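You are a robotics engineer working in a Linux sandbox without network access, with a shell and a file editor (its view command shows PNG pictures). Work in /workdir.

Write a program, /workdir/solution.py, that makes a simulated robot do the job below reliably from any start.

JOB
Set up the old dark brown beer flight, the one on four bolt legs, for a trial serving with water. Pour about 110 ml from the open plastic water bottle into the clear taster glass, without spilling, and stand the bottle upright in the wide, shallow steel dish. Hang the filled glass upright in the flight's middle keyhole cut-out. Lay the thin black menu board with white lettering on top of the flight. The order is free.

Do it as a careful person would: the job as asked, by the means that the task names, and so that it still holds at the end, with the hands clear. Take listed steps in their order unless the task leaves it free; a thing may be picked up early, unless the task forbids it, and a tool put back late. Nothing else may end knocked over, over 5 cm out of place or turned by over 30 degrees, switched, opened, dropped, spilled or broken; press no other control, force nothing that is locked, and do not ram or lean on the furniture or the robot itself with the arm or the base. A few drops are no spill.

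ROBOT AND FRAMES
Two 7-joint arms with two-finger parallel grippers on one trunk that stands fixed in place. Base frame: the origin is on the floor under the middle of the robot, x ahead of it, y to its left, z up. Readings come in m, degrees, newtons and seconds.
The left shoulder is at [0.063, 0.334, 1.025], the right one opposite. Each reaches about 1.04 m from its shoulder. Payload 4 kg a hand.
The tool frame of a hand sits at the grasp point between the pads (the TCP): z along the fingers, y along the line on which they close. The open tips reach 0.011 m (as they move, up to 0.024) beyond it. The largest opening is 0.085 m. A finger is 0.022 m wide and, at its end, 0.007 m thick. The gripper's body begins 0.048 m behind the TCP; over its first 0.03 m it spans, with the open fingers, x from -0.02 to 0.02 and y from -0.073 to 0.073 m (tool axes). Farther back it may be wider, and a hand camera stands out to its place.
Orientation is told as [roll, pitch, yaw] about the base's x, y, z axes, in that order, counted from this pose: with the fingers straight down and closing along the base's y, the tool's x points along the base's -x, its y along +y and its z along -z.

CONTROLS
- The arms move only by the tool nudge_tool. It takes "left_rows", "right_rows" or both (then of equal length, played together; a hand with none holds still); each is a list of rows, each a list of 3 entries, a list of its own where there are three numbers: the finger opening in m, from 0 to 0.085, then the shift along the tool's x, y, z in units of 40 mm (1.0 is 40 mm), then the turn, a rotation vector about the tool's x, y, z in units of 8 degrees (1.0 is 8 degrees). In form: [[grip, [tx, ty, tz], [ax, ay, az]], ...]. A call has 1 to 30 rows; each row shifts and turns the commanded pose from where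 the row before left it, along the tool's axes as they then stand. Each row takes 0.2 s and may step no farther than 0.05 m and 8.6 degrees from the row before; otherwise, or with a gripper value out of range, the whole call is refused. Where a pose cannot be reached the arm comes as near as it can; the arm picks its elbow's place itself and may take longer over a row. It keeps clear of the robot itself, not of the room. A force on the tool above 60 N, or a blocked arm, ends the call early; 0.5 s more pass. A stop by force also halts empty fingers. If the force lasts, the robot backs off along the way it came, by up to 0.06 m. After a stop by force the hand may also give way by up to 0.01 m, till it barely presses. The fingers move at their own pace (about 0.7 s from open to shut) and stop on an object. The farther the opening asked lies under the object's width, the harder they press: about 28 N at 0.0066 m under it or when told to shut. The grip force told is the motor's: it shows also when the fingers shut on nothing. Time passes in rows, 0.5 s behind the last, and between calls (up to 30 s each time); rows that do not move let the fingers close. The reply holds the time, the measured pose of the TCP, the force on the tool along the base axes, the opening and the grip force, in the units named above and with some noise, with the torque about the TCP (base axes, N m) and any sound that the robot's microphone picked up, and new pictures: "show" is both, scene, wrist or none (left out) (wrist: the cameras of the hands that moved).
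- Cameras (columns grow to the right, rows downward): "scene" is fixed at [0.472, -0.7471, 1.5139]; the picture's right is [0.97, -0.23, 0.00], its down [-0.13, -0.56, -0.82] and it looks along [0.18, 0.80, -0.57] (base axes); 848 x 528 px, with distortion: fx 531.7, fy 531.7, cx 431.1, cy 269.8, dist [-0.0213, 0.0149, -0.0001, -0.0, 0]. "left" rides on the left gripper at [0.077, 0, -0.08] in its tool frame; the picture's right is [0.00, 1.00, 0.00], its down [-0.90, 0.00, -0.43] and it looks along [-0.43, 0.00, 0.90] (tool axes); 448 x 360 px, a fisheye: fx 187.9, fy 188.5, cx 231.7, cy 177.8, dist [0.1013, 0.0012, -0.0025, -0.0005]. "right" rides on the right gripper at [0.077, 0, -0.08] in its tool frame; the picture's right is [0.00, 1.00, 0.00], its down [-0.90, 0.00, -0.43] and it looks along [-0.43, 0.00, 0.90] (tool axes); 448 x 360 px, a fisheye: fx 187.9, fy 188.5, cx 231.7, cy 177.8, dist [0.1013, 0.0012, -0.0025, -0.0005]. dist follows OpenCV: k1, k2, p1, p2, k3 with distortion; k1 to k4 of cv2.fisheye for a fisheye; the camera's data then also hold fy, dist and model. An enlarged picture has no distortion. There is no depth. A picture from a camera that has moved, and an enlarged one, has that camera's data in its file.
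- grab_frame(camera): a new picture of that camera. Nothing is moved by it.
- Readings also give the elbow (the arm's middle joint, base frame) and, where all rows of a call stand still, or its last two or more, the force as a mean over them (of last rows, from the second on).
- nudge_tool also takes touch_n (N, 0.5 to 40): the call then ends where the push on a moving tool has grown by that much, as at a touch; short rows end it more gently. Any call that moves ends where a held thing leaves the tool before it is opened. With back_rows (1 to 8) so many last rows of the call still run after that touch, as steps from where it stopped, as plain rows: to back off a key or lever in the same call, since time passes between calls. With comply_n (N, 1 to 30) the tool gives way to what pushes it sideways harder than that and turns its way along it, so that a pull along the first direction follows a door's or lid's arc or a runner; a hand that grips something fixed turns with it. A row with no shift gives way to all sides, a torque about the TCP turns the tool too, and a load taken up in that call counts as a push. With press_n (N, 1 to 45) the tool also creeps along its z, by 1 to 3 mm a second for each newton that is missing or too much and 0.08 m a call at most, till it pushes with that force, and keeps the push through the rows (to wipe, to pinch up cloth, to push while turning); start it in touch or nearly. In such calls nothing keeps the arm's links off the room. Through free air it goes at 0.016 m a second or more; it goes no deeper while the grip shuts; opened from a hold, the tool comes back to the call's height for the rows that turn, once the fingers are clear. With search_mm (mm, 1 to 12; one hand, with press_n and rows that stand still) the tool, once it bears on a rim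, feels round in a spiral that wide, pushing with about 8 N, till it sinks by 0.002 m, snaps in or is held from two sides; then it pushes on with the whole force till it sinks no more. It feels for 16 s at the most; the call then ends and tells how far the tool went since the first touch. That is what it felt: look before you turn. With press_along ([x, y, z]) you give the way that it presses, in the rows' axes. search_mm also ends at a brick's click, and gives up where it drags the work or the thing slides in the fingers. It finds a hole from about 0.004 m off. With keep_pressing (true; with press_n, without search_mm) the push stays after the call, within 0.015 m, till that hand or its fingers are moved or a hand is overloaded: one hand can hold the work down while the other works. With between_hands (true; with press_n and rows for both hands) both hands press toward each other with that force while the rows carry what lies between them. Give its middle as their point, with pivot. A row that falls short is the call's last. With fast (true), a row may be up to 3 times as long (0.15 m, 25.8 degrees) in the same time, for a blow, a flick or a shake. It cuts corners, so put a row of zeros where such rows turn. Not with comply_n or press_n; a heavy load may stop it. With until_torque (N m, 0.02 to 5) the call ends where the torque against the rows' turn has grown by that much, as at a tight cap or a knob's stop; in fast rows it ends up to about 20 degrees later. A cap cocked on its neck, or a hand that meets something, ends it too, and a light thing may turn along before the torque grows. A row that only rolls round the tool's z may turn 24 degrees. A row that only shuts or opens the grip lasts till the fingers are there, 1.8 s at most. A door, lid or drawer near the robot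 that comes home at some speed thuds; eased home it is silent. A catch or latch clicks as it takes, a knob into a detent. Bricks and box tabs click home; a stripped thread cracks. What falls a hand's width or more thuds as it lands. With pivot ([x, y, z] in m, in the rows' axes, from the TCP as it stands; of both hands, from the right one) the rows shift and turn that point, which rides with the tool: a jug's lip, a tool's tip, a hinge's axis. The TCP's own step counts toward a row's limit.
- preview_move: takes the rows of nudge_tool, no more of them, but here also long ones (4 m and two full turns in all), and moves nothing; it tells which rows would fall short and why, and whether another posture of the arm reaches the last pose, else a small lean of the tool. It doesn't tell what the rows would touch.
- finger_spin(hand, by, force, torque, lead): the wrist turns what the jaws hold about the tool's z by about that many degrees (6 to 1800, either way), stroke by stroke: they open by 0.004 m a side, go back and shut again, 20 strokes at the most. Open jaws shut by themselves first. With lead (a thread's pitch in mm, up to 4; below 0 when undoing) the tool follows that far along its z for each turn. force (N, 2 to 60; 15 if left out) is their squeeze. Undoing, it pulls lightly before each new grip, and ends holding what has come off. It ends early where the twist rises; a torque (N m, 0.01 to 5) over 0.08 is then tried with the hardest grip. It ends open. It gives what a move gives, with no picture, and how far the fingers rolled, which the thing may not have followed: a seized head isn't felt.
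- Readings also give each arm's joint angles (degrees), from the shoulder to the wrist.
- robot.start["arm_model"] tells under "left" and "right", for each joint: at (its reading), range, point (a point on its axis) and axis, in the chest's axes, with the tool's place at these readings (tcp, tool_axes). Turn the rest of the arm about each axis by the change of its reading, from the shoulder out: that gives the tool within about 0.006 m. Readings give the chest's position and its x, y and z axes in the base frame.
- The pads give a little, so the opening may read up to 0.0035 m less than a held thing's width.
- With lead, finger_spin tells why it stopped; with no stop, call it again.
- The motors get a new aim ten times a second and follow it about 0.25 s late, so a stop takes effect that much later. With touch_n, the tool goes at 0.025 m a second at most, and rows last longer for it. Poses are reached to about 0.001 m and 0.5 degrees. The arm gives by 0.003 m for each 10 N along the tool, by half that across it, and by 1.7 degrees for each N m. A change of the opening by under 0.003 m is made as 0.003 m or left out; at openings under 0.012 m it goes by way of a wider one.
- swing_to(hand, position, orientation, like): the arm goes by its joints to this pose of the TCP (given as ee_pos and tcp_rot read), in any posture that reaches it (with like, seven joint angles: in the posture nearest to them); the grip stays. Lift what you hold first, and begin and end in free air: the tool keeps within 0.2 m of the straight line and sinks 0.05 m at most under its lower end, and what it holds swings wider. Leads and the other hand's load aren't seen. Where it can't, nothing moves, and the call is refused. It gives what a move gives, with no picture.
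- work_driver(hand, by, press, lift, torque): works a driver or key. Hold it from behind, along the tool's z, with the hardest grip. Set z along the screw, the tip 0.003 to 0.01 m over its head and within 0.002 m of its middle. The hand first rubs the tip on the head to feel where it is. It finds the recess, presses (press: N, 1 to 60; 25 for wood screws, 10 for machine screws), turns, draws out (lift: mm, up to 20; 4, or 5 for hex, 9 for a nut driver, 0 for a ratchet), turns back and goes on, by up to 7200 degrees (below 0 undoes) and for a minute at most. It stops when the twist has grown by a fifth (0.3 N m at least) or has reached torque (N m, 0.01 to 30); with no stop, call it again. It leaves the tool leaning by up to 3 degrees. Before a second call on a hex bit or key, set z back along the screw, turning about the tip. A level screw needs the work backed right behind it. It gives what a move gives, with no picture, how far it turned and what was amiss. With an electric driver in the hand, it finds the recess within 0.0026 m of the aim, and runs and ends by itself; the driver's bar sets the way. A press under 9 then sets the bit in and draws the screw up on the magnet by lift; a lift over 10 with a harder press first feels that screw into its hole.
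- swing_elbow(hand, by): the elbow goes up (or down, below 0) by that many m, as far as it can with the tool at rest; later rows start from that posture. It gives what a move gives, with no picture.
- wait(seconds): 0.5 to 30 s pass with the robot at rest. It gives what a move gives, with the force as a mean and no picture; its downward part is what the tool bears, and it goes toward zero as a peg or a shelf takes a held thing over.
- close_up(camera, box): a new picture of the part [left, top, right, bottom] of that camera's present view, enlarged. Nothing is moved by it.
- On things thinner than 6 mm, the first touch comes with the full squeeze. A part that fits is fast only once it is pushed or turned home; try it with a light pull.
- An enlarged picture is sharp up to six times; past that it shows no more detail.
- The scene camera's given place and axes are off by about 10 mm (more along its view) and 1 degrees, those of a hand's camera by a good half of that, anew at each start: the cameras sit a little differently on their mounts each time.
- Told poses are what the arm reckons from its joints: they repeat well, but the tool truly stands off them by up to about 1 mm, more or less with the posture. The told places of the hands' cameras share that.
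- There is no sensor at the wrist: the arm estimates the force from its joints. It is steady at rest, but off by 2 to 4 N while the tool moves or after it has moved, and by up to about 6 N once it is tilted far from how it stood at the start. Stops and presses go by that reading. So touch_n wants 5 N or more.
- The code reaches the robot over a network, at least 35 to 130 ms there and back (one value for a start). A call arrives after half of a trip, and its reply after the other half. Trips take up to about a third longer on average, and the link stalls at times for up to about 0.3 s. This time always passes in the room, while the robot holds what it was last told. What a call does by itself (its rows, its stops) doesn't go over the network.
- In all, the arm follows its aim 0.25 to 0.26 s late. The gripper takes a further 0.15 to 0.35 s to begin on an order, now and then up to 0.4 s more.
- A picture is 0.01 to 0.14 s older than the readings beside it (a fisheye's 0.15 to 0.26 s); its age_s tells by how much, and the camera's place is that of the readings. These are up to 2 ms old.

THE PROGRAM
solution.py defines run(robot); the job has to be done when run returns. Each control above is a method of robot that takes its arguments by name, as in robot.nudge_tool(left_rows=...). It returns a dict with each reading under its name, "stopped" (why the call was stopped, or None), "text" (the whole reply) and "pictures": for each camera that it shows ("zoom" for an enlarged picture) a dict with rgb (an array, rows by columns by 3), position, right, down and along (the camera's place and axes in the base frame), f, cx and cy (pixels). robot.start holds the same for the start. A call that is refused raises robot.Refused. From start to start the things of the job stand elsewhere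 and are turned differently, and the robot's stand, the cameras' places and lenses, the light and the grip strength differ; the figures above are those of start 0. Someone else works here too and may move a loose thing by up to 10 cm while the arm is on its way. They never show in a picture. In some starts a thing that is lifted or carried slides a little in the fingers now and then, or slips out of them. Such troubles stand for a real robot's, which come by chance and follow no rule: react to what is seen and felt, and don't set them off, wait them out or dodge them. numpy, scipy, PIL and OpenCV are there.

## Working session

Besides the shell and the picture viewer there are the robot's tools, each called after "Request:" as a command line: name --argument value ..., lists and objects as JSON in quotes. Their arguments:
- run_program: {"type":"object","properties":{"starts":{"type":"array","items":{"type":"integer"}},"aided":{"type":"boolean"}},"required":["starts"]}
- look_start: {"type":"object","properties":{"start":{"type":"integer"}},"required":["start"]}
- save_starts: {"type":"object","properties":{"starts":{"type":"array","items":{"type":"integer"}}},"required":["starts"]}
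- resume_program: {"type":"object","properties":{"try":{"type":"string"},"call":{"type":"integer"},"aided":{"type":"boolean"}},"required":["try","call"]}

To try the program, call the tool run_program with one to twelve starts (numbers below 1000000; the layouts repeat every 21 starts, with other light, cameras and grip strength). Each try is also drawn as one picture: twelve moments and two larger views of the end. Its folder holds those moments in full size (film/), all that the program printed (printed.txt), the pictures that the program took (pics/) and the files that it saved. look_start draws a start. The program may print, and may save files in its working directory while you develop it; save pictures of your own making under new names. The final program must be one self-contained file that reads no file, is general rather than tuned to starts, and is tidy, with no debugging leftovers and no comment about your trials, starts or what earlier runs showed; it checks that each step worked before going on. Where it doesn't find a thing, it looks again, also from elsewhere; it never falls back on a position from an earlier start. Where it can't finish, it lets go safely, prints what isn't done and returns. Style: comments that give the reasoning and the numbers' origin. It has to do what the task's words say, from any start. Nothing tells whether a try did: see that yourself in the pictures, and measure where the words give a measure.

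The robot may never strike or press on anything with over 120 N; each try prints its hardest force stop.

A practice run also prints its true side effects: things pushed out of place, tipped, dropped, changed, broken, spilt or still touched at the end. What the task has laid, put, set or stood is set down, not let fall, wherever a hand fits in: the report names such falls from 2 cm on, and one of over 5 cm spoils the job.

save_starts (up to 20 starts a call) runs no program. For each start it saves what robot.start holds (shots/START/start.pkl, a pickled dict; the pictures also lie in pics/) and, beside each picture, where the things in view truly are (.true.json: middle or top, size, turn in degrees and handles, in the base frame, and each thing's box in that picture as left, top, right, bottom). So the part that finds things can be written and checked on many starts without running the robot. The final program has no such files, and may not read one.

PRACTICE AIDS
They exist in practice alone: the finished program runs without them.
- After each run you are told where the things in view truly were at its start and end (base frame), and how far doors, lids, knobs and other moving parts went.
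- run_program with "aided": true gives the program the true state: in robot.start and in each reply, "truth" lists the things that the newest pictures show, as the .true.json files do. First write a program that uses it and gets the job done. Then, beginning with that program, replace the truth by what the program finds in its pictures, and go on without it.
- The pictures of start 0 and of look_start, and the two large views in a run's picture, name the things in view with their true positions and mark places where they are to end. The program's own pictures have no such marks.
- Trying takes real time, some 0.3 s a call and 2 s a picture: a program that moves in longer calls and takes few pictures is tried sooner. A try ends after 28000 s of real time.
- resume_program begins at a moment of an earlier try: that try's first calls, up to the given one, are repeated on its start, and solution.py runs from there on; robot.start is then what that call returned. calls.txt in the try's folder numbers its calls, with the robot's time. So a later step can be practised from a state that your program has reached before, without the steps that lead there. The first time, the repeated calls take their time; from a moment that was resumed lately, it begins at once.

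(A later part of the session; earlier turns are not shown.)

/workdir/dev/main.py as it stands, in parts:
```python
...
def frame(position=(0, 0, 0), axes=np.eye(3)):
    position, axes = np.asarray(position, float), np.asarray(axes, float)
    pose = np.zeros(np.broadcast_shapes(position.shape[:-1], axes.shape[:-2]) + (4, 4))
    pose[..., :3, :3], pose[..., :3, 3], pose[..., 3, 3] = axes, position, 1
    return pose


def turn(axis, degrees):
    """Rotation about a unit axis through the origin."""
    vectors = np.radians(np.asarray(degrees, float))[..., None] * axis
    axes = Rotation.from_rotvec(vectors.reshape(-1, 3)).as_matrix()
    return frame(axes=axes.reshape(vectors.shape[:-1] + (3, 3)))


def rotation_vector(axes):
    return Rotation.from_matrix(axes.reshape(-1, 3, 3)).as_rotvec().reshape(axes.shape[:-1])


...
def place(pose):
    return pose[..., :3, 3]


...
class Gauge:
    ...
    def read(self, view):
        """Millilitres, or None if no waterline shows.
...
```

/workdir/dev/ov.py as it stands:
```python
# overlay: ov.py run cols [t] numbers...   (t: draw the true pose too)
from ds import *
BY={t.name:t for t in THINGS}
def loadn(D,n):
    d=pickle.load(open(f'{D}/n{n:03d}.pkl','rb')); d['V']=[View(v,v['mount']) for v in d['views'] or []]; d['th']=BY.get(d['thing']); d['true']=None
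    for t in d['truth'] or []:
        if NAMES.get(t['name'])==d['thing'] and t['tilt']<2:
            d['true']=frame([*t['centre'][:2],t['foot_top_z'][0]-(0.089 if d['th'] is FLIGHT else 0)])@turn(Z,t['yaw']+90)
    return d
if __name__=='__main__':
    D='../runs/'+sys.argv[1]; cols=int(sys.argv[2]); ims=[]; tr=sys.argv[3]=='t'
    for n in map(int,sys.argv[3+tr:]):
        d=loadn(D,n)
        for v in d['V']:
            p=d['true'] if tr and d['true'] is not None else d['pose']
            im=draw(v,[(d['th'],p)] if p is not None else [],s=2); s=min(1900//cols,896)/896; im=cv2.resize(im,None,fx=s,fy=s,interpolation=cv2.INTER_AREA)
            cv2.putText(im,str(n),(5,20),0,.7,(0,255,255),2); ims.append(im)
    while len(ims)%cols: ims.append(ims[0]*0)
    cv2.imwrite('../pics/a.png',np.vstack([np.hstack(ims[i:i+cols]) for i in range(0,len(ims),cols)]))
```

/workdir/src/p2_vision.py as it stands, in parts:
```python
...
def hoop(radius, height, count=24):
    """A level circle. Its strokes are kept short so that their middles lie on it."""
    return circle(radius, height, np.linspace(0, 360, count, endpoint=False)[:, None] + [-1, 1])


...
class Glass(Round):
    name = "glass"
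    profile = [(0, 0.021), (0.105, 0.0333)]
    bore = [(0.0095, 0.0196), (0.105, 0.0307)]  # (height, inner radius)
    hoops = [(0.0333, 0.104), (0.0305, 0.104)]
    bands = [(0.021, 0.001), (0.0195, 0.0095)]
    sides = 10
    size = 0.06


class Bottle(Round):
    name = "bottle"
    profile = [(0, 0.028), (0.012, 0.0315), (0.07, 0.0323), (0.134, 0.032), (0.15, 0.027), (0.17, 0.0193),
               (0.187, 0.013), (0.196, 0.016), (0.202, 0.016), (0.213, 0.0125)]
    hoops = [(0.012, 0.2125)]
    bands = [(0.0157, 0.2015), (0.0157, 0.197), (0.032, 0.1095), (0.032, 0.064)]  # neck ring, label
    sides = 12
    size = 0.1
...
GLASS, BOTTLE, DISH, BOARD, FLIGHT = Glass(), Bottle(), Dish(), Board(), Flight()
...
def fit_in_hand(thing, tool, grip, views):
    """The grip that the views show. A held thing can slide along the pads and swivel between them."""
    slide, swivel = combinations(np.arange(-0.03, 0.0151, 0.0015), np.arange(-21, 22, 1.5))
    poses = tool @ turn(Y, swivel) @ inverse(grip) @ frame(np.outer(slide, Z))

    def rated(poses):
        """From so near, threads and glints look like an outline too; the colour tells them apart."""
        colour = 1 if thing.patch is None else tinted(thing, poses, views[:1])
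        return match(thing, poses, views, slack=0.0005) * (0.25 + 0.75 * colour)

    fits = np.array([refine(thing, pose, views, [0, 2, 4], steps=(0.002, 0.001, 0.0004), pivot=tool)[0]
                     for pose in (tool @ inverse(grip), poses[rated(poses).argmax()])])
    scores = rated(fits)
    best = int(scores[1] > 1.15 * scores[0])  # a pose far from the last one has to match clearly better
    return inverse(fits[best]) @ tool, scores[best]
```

View /workdir/pics/b.png

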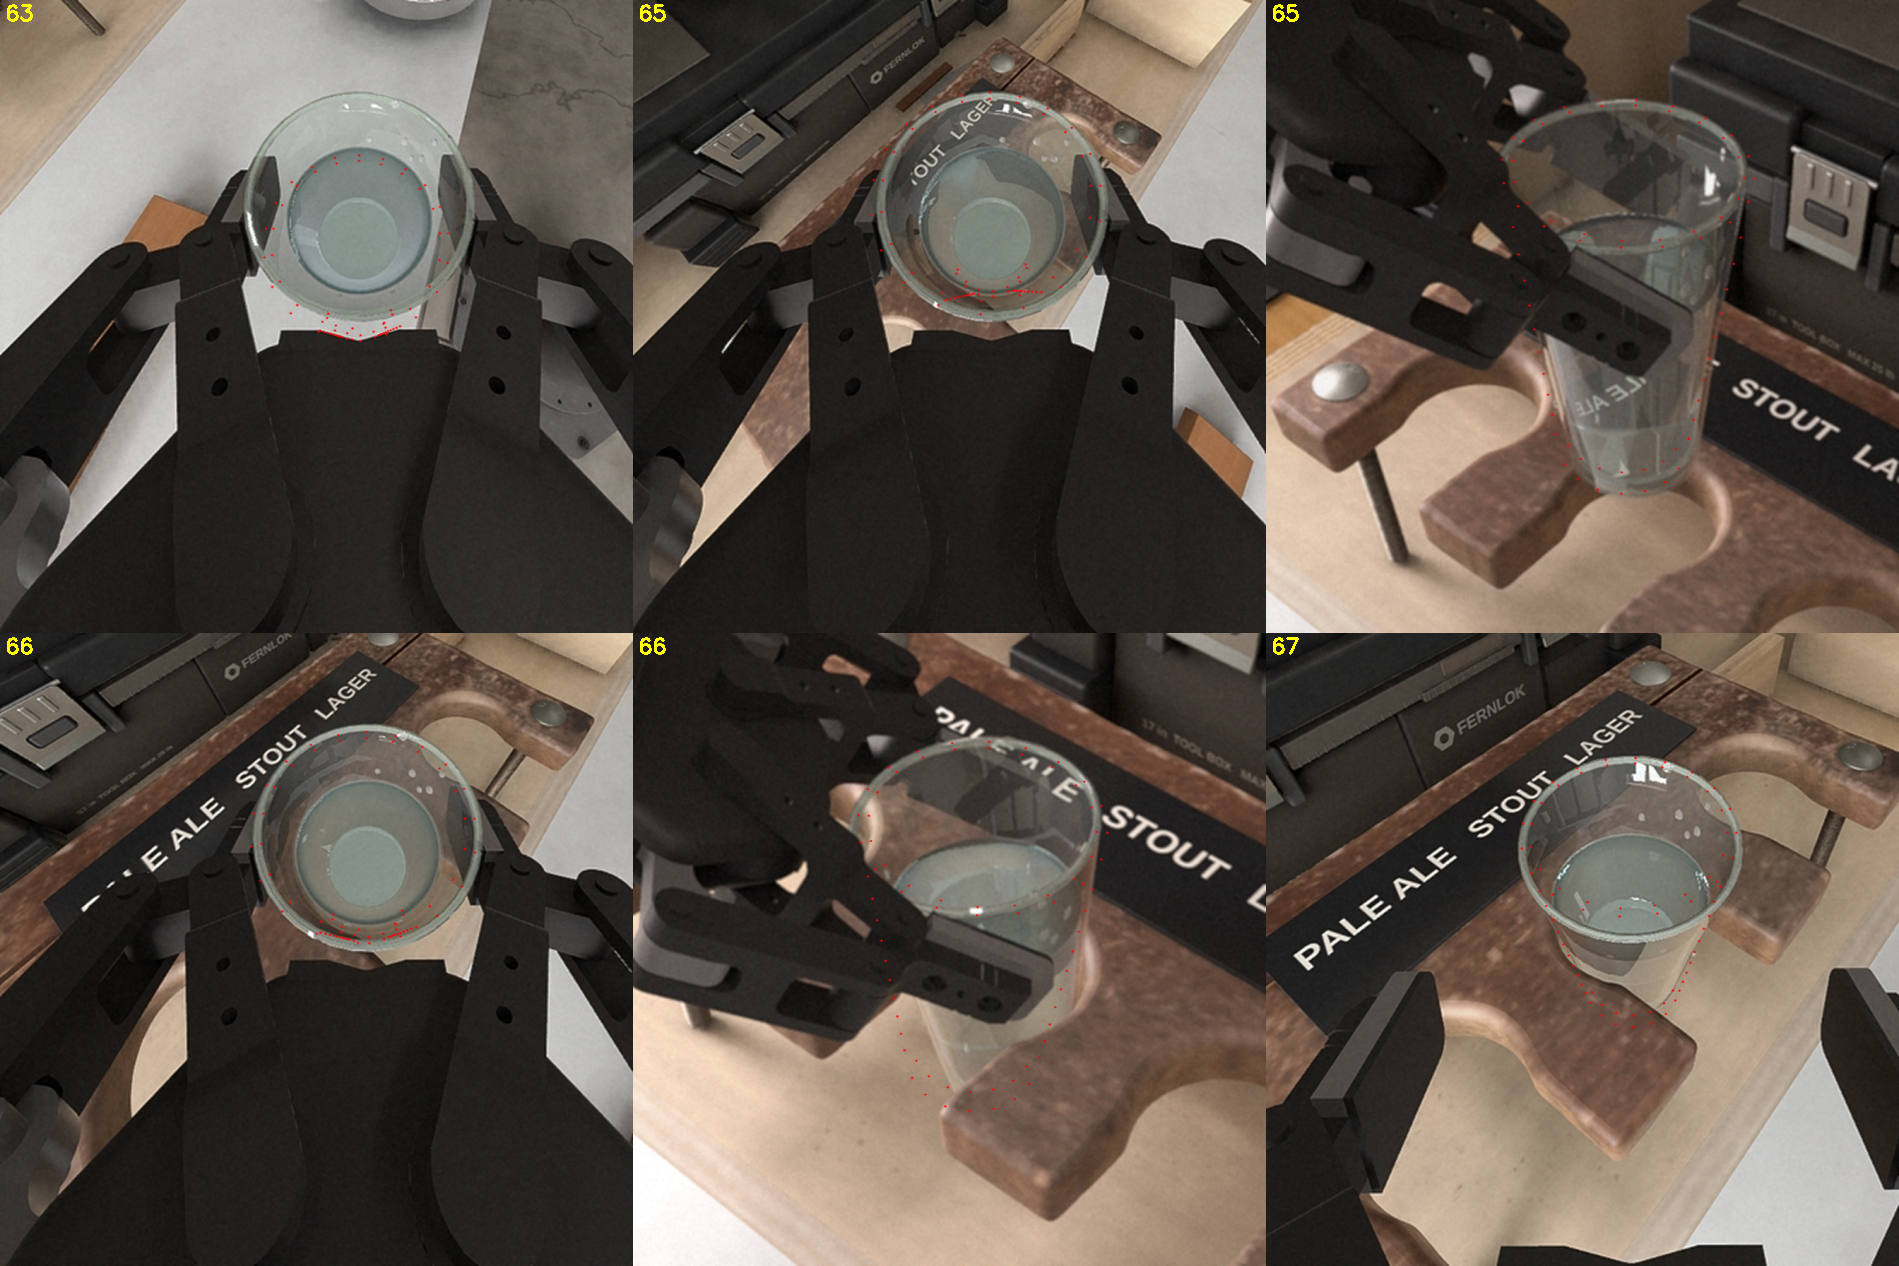

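View /workdir/pics/a.png

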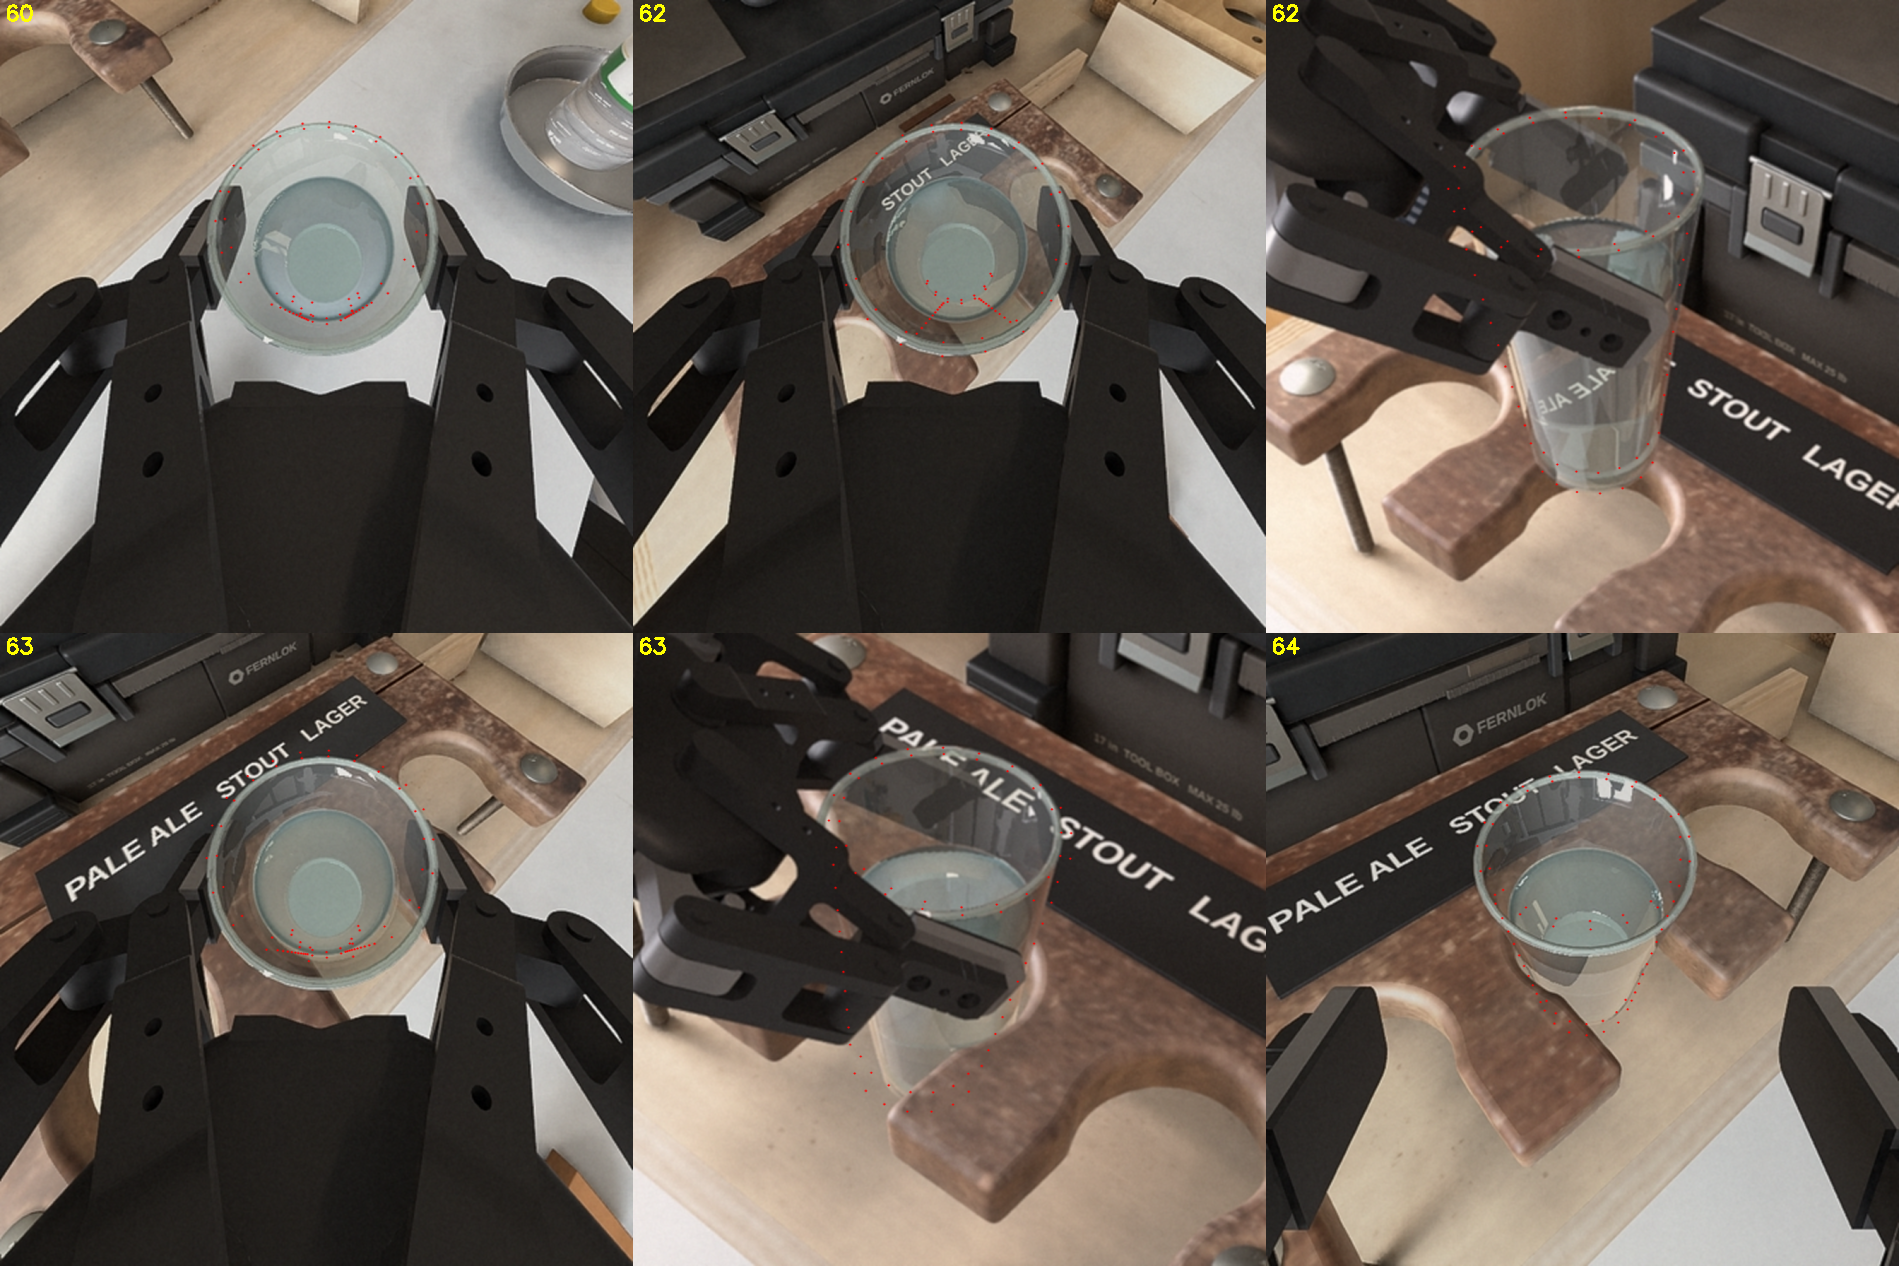

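```bash
cd /workdir/dev; python3 ov.py 016_start2 3 8 10 11 12
```

```text
(no output)
```

View /workdir/pics/a.png

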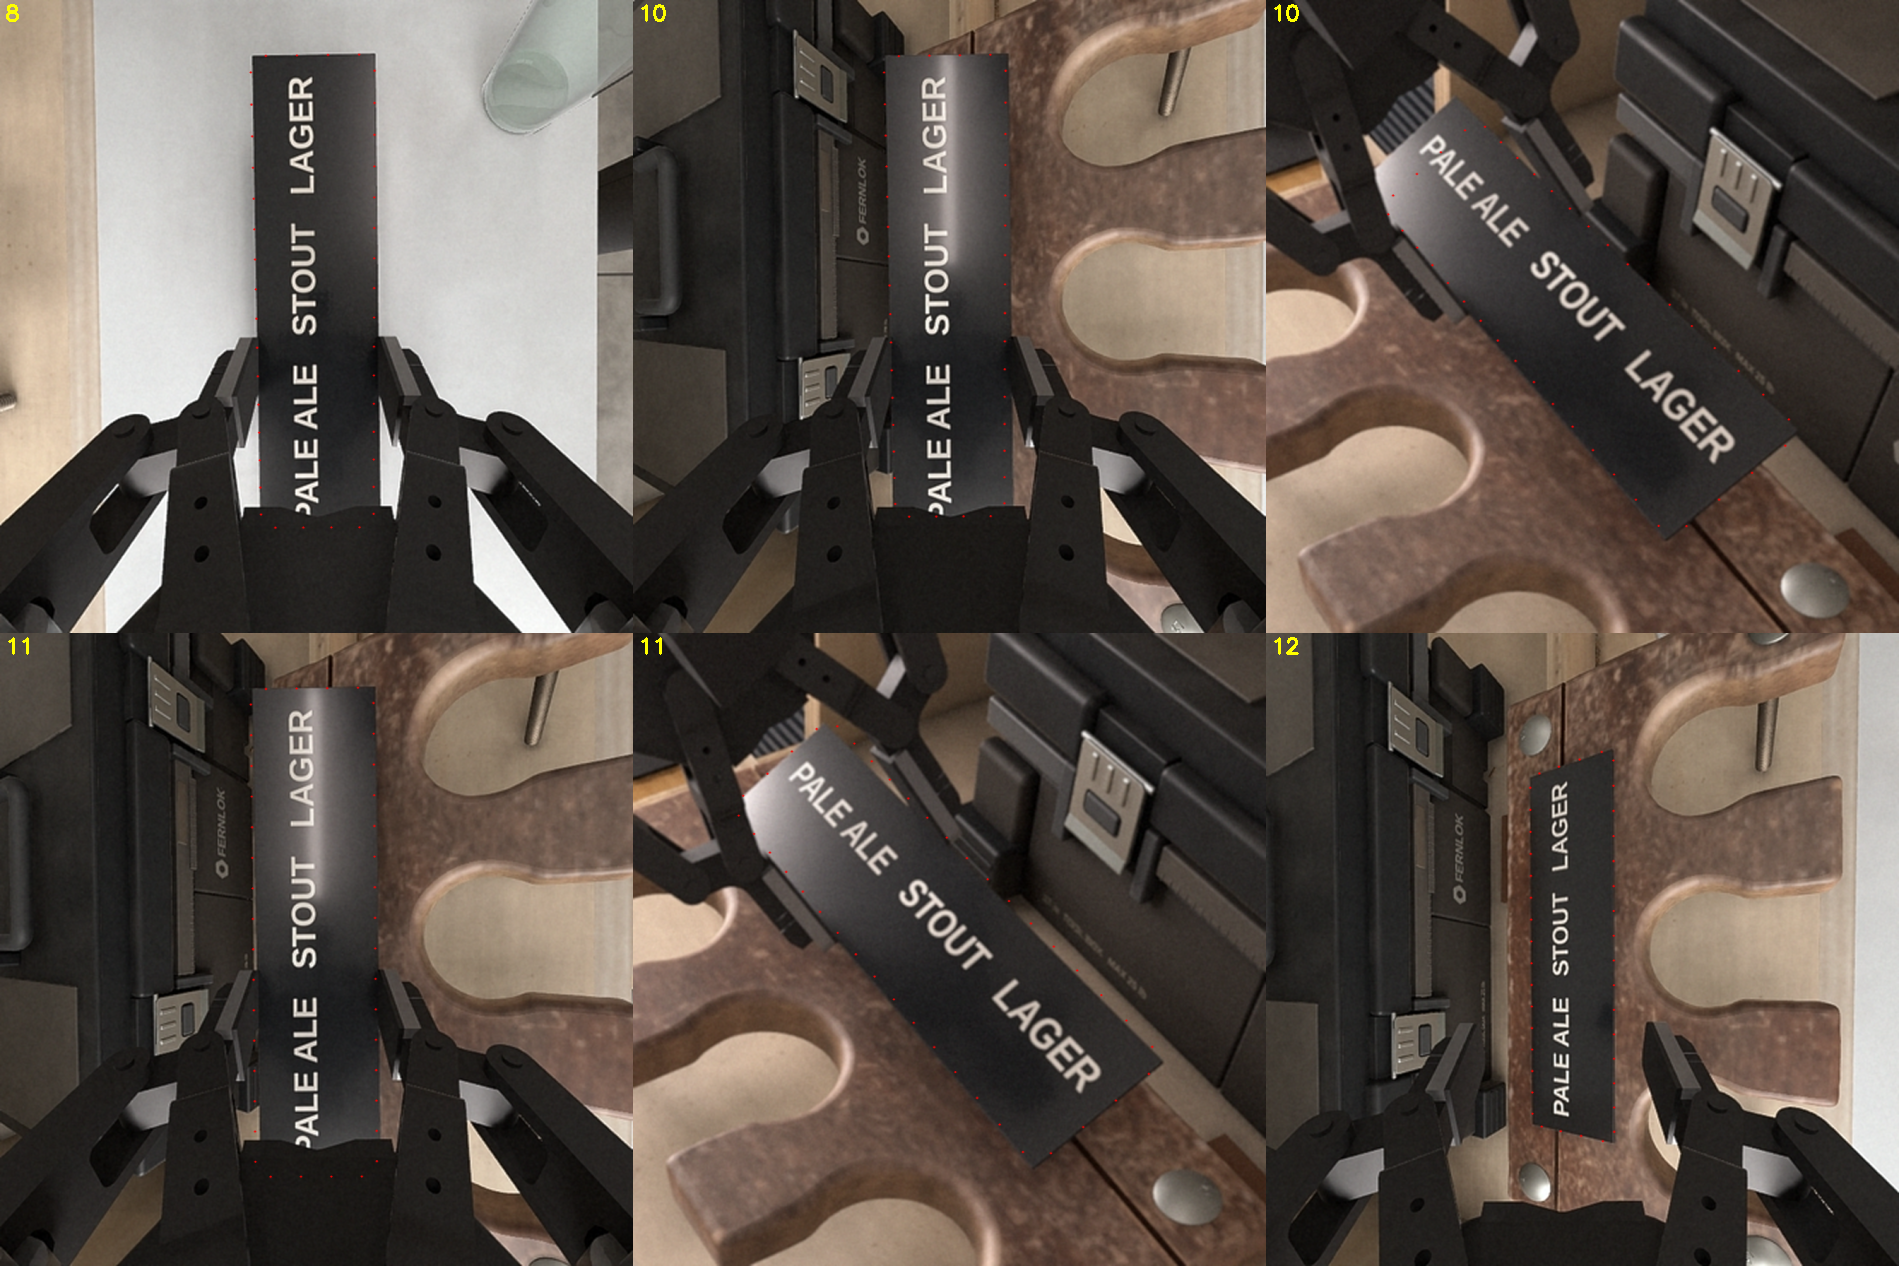

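```bash
cd /workdir; python3 - <<'E'
p='src/p2_vision.py'; s=open(p).read()
s=s.replace('''    sides = 10
    size = 0.06

''','''    sides = 10
    size = 0.06

    def outline(self, eyes):
        """From right above, as the holding hand sees it, the floor shows in place of the silhouette."""
        outline = super().outline(eyes)
        above = np.hypot(*eyes[:, :2].T) < 0.3 * eyes[:, 2]
        outline[above, -2 * self.sides:] = hoop(*self.bands[1], 2 * self.sides)
        return outline

''')
open(p,'w').write(s)
E
cd dev; cat > t15.py <<'E'
from ov import *
rng=np.random.default_rng(0)
for D,ns in (('016_start2',(63,65,66)),('016_start3',(60,62,63))):
  D='../runs/'+D
  g0=loadn(D,ns[0])['grip']
  for n in ns:
    d=loadn(D,n)
    for V in ([d['V'][:1],d['V']] if len(d['V'])>1 else [d['V']]):
      out=[]
      for k in range(4):
        gs=g0 if k==0 else frame((0,0,-rng.uniform(0,.012)))@g0@turn(Y,rng.uniform(-8,8))
        g,sc=fit_in_hand(GLASS,d['tool'],gs,V); c=inverse(g)@g0
        out.append('%s %.1f (%.2f)'%((place(c)*1000).round(1)[[0,2]],np.degrees(rotation_vector(c[:3,:3]))[1],sc))
      print(n,len(V),' | '.join(out))
E
python3 t15.py
```

```text
63 1 [ 2.1 -4.1] 2.3 (0.57) | [ 1.6 -3.7] 2.3 (0.57) | [ 1.7 -3.8] 2.4 (0.57) | [ 1.4 -3.7] 2.4 (0.56)
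65 1 [ 2.7 -3.2] -3.4 (0.49) | [ 2.8 -3.4] -3.7 (0.49) | [-0.2  1.2] -3.7 (0.48) | [0.9 0.3] -4.1 (0.48)
65 2 [-0.  0.] -1.0 (0.45) | [0.3 0. ] -1.3 (0.45) | [-0.1  0.3] -0.9 (0.45) | [ 0.4 -0.2] -2.6 (0.44)
66 1 [-0.5  2. ] 1.3 (0.58) | [-0.7  1.9] 1.2 (0.58) | [-0.5  1.8] 1.2 (0.58) | [0.2 1.5] -4.3 (0.53)
66 2 [-0.6  1.6] 1.5 (0.49) | [-0.4  1.6] 1.3 (0.49) | [ 0.1 -0.1] -3.1 (0.45) | [-0.5  1.8] 1.4 (0.49)
60 1 [ 0.4 -0.4] 0.6 (0.63) | [ 0.1 -0.2] 0.4 (0.63) | [ 0.4 -1.4] -4.1 (0.57) | [ 0.3 -0.4] 0.6 (0.63)
62 1 [-0.  -0.4] 1.0 (0.64) | [ 0.6 -1.9] -3.7 (0.61) | [-0.1 -0.2] 0.9 (0.64) | [-0.1 -0.1] 0.9 (0.64)
62 2 [-0.  0.] 1.3 (0.53) | [0.1 0.1] 1.3 (0.53) | [-0.3  0.1] 1.4 (0.53) | [ 0.2 -0.2] 1.5 (0.53)
63 1 [-0. -0.] 0.6 (0.67) | [ 0.5 -1.5] -4.0 (0.61) | [-0.2  0.2] 0.7 (0.67) | [ 0. -0.] 0.7 (0.67)
63 2 [0. 0.] 1.0 (0.46) | [-0.2  0.3] 1.2 (0.46) | [0.3 0.1] -5.3 (0.47) | [-0.1  0.1] 0.9 (0.46)
```

```bash
cd /workdir; python3 - <<'E'
p='src/p2_vision.py'; s=open(p).read()
s=s.replace('''        outline[above, -2 * self.sides:] = hoop(*self.bands[1], 2 * self.sides)
''','''        rim = 20 * len(self.hoops)
        outline[above, rim:] = hoop(*self.bands[1], outline.shape[1] - rim)
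''')
open(p,'w').write(s)
E
cd dev; python3 t15.py; sed -i 's/views, \[0, 2, 4\], steps/views, [0, 1, 2, 4], steps/' ../src/p2_vision.py; echo; python3 t15.py
```

```text
63 1 [ 2.1 -4. ] 2.1 (0.55) | [ 1.6 -3.7] 2.3 (0.55) | [ 1.7 -3.8] 2.2 (0.55) | [ 1.6 -3.6] 2.2 (0.55)
65 1 [-1.4  2.7] 3.2 (0.52) | [ 2.8 -3.4] -3.7 (0.45) | [0.3 1.9] 0.1 (0.48) | [-1.6  2.8] 3.2 (0.52)
65 2 [-0.   0.4] -1.0 (0.44) | [-0.2  0.3] -0.9 (0.44) | [-0.1  0.4] -0.9 (0.44) | [-0.   0.2] -1.0 (0.44)
66 1 [-1.   2.6] 3.8 (0.62) | [-0.7  2.4] 3.7 (0.62) | [-0.9  2.7] 3.7 (0.62) | [-0.8  2.5] 3.6 (0.62)
66 2 [-0.4  2. ] 3.2 (0.47) | [-0.4  1.6] 1.3 (0.48) | [-0.7  2.2] 3.4 (0.47) | [-0.5  1.8] 1.4 (0.48)
60 1 [ 0.4 -0.4] 0.6 (0.61) | [ 0.7 -0.4] 0.4 (0.61) | [ 0.5 -0.5] 0.6 (0.61) | [ 0.7 -0.4] 0.6 (0.61)
62 1 [-0.  -0.4] 1.0 (0.63) | [ 0.6 -1.9] -3.7 (0.56) | [ 0.  -0.3] 0.7 (0.63) | [ 0.3 -0.5] 0.9 (0.63)
62 2 [-0.  0.] 1.3 (0.53) | [-0.3  0.1] 1.3 (0.52) | [-0.3 -0.1] 1.4 (0.53) | [ 0.2 -0.2] 1.5 (0.53)
63 1 [-0. -0.] 0.6 (0.67) | [-0.4  0.7] 3.0 (0.70) | [-0.4  1. ] 3.2 (0.69) | [  3.6 -11. ] 5.9 (0.61)
63 2 [0. 0.] 1.0 (0.46) | [0.1 0.5] 2.7 (0.46) | [0.3 0.3] -5.3 (0.45) | [0.2 0.3] 2.8 (0.46)

63 1 [ 1.7 -3.6] 2.1 (0.56) | [ 1.7 -3.7] 2.0 (0.56) | [ 1.6 -3.4] 2.2 (0.55) | [ 1.4 -3.4] 2.2 (0.56)
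65 1 [ 0.6 -0. ] 1.1 (0.67) | [ 0.6 -0.2] 1.1 (0.67) | [ 1.  -1.4] -2.8 (0.59) | [ 0.7 -0.2] 1.1 (0.67)
65 2 [ 0.6 -0.6] -0.6 (0.55) | [ 0.8 -0.8] -0.6 (0.55) | [ 0.5 -0.4] -0.5 (0.55) | [ 0.6 -0.4] -0.7 (0.55)
66 1 [0.4 0.3] 3.4 (0.72) | [ 0.9 -0.2] 2.2 (0.71) | [0.6 0. ] 3.0 (0.72) | [0.4 0.2] 3.0 (0.72)
66 2 [0.6 0. ] 1.9 (0.53) | [ 0.5 -0. ] 1.9 (0.53) | [ 0.8 -0.1] 1.9 (0.53) | [ 0.7 -0.2] 2.0 (0.53)
60 1 [ 0. -0.] 0.6 (0.63) | [0.3 0. ] 0.4 (0.63) | [ 0.1 -0.1] 0.6 (0.63) | [0.3 0. ] 0.6 (0.63)
62 1 [-0.  0.] 2.9 (0.70) | [-0.1 -0.3] 0.9 (0.73) | [ 0.  -0.3] 0.9 (0.73) | [-0.1 -0.1] 0.9 (0.73)
62 2 [-0.  -0.4] 1.5 (0.57) | [ 0.3 -0.3] 1.3 (0.57) | [-0.1 -0.1] 1.4 (0.57) | [ 0.2 -0.2] 1.5 (0.58)
63 1 [0.  0.4] 2.9 (0.77) | [0.  0.3] 2.6 (0.77) | [-0.1  0.4] 2.8 (0.77) | [0.  0.4] 3.0 (0.77)
63 2 [0. 0.] 1.1 (0.50) | [ 0.3 -0.4] 0.8 (0.50) | [ 0.1 -0.3] 0.9 (0.50) | [ 0.3 -0.2] 1.2 (0.50)
```

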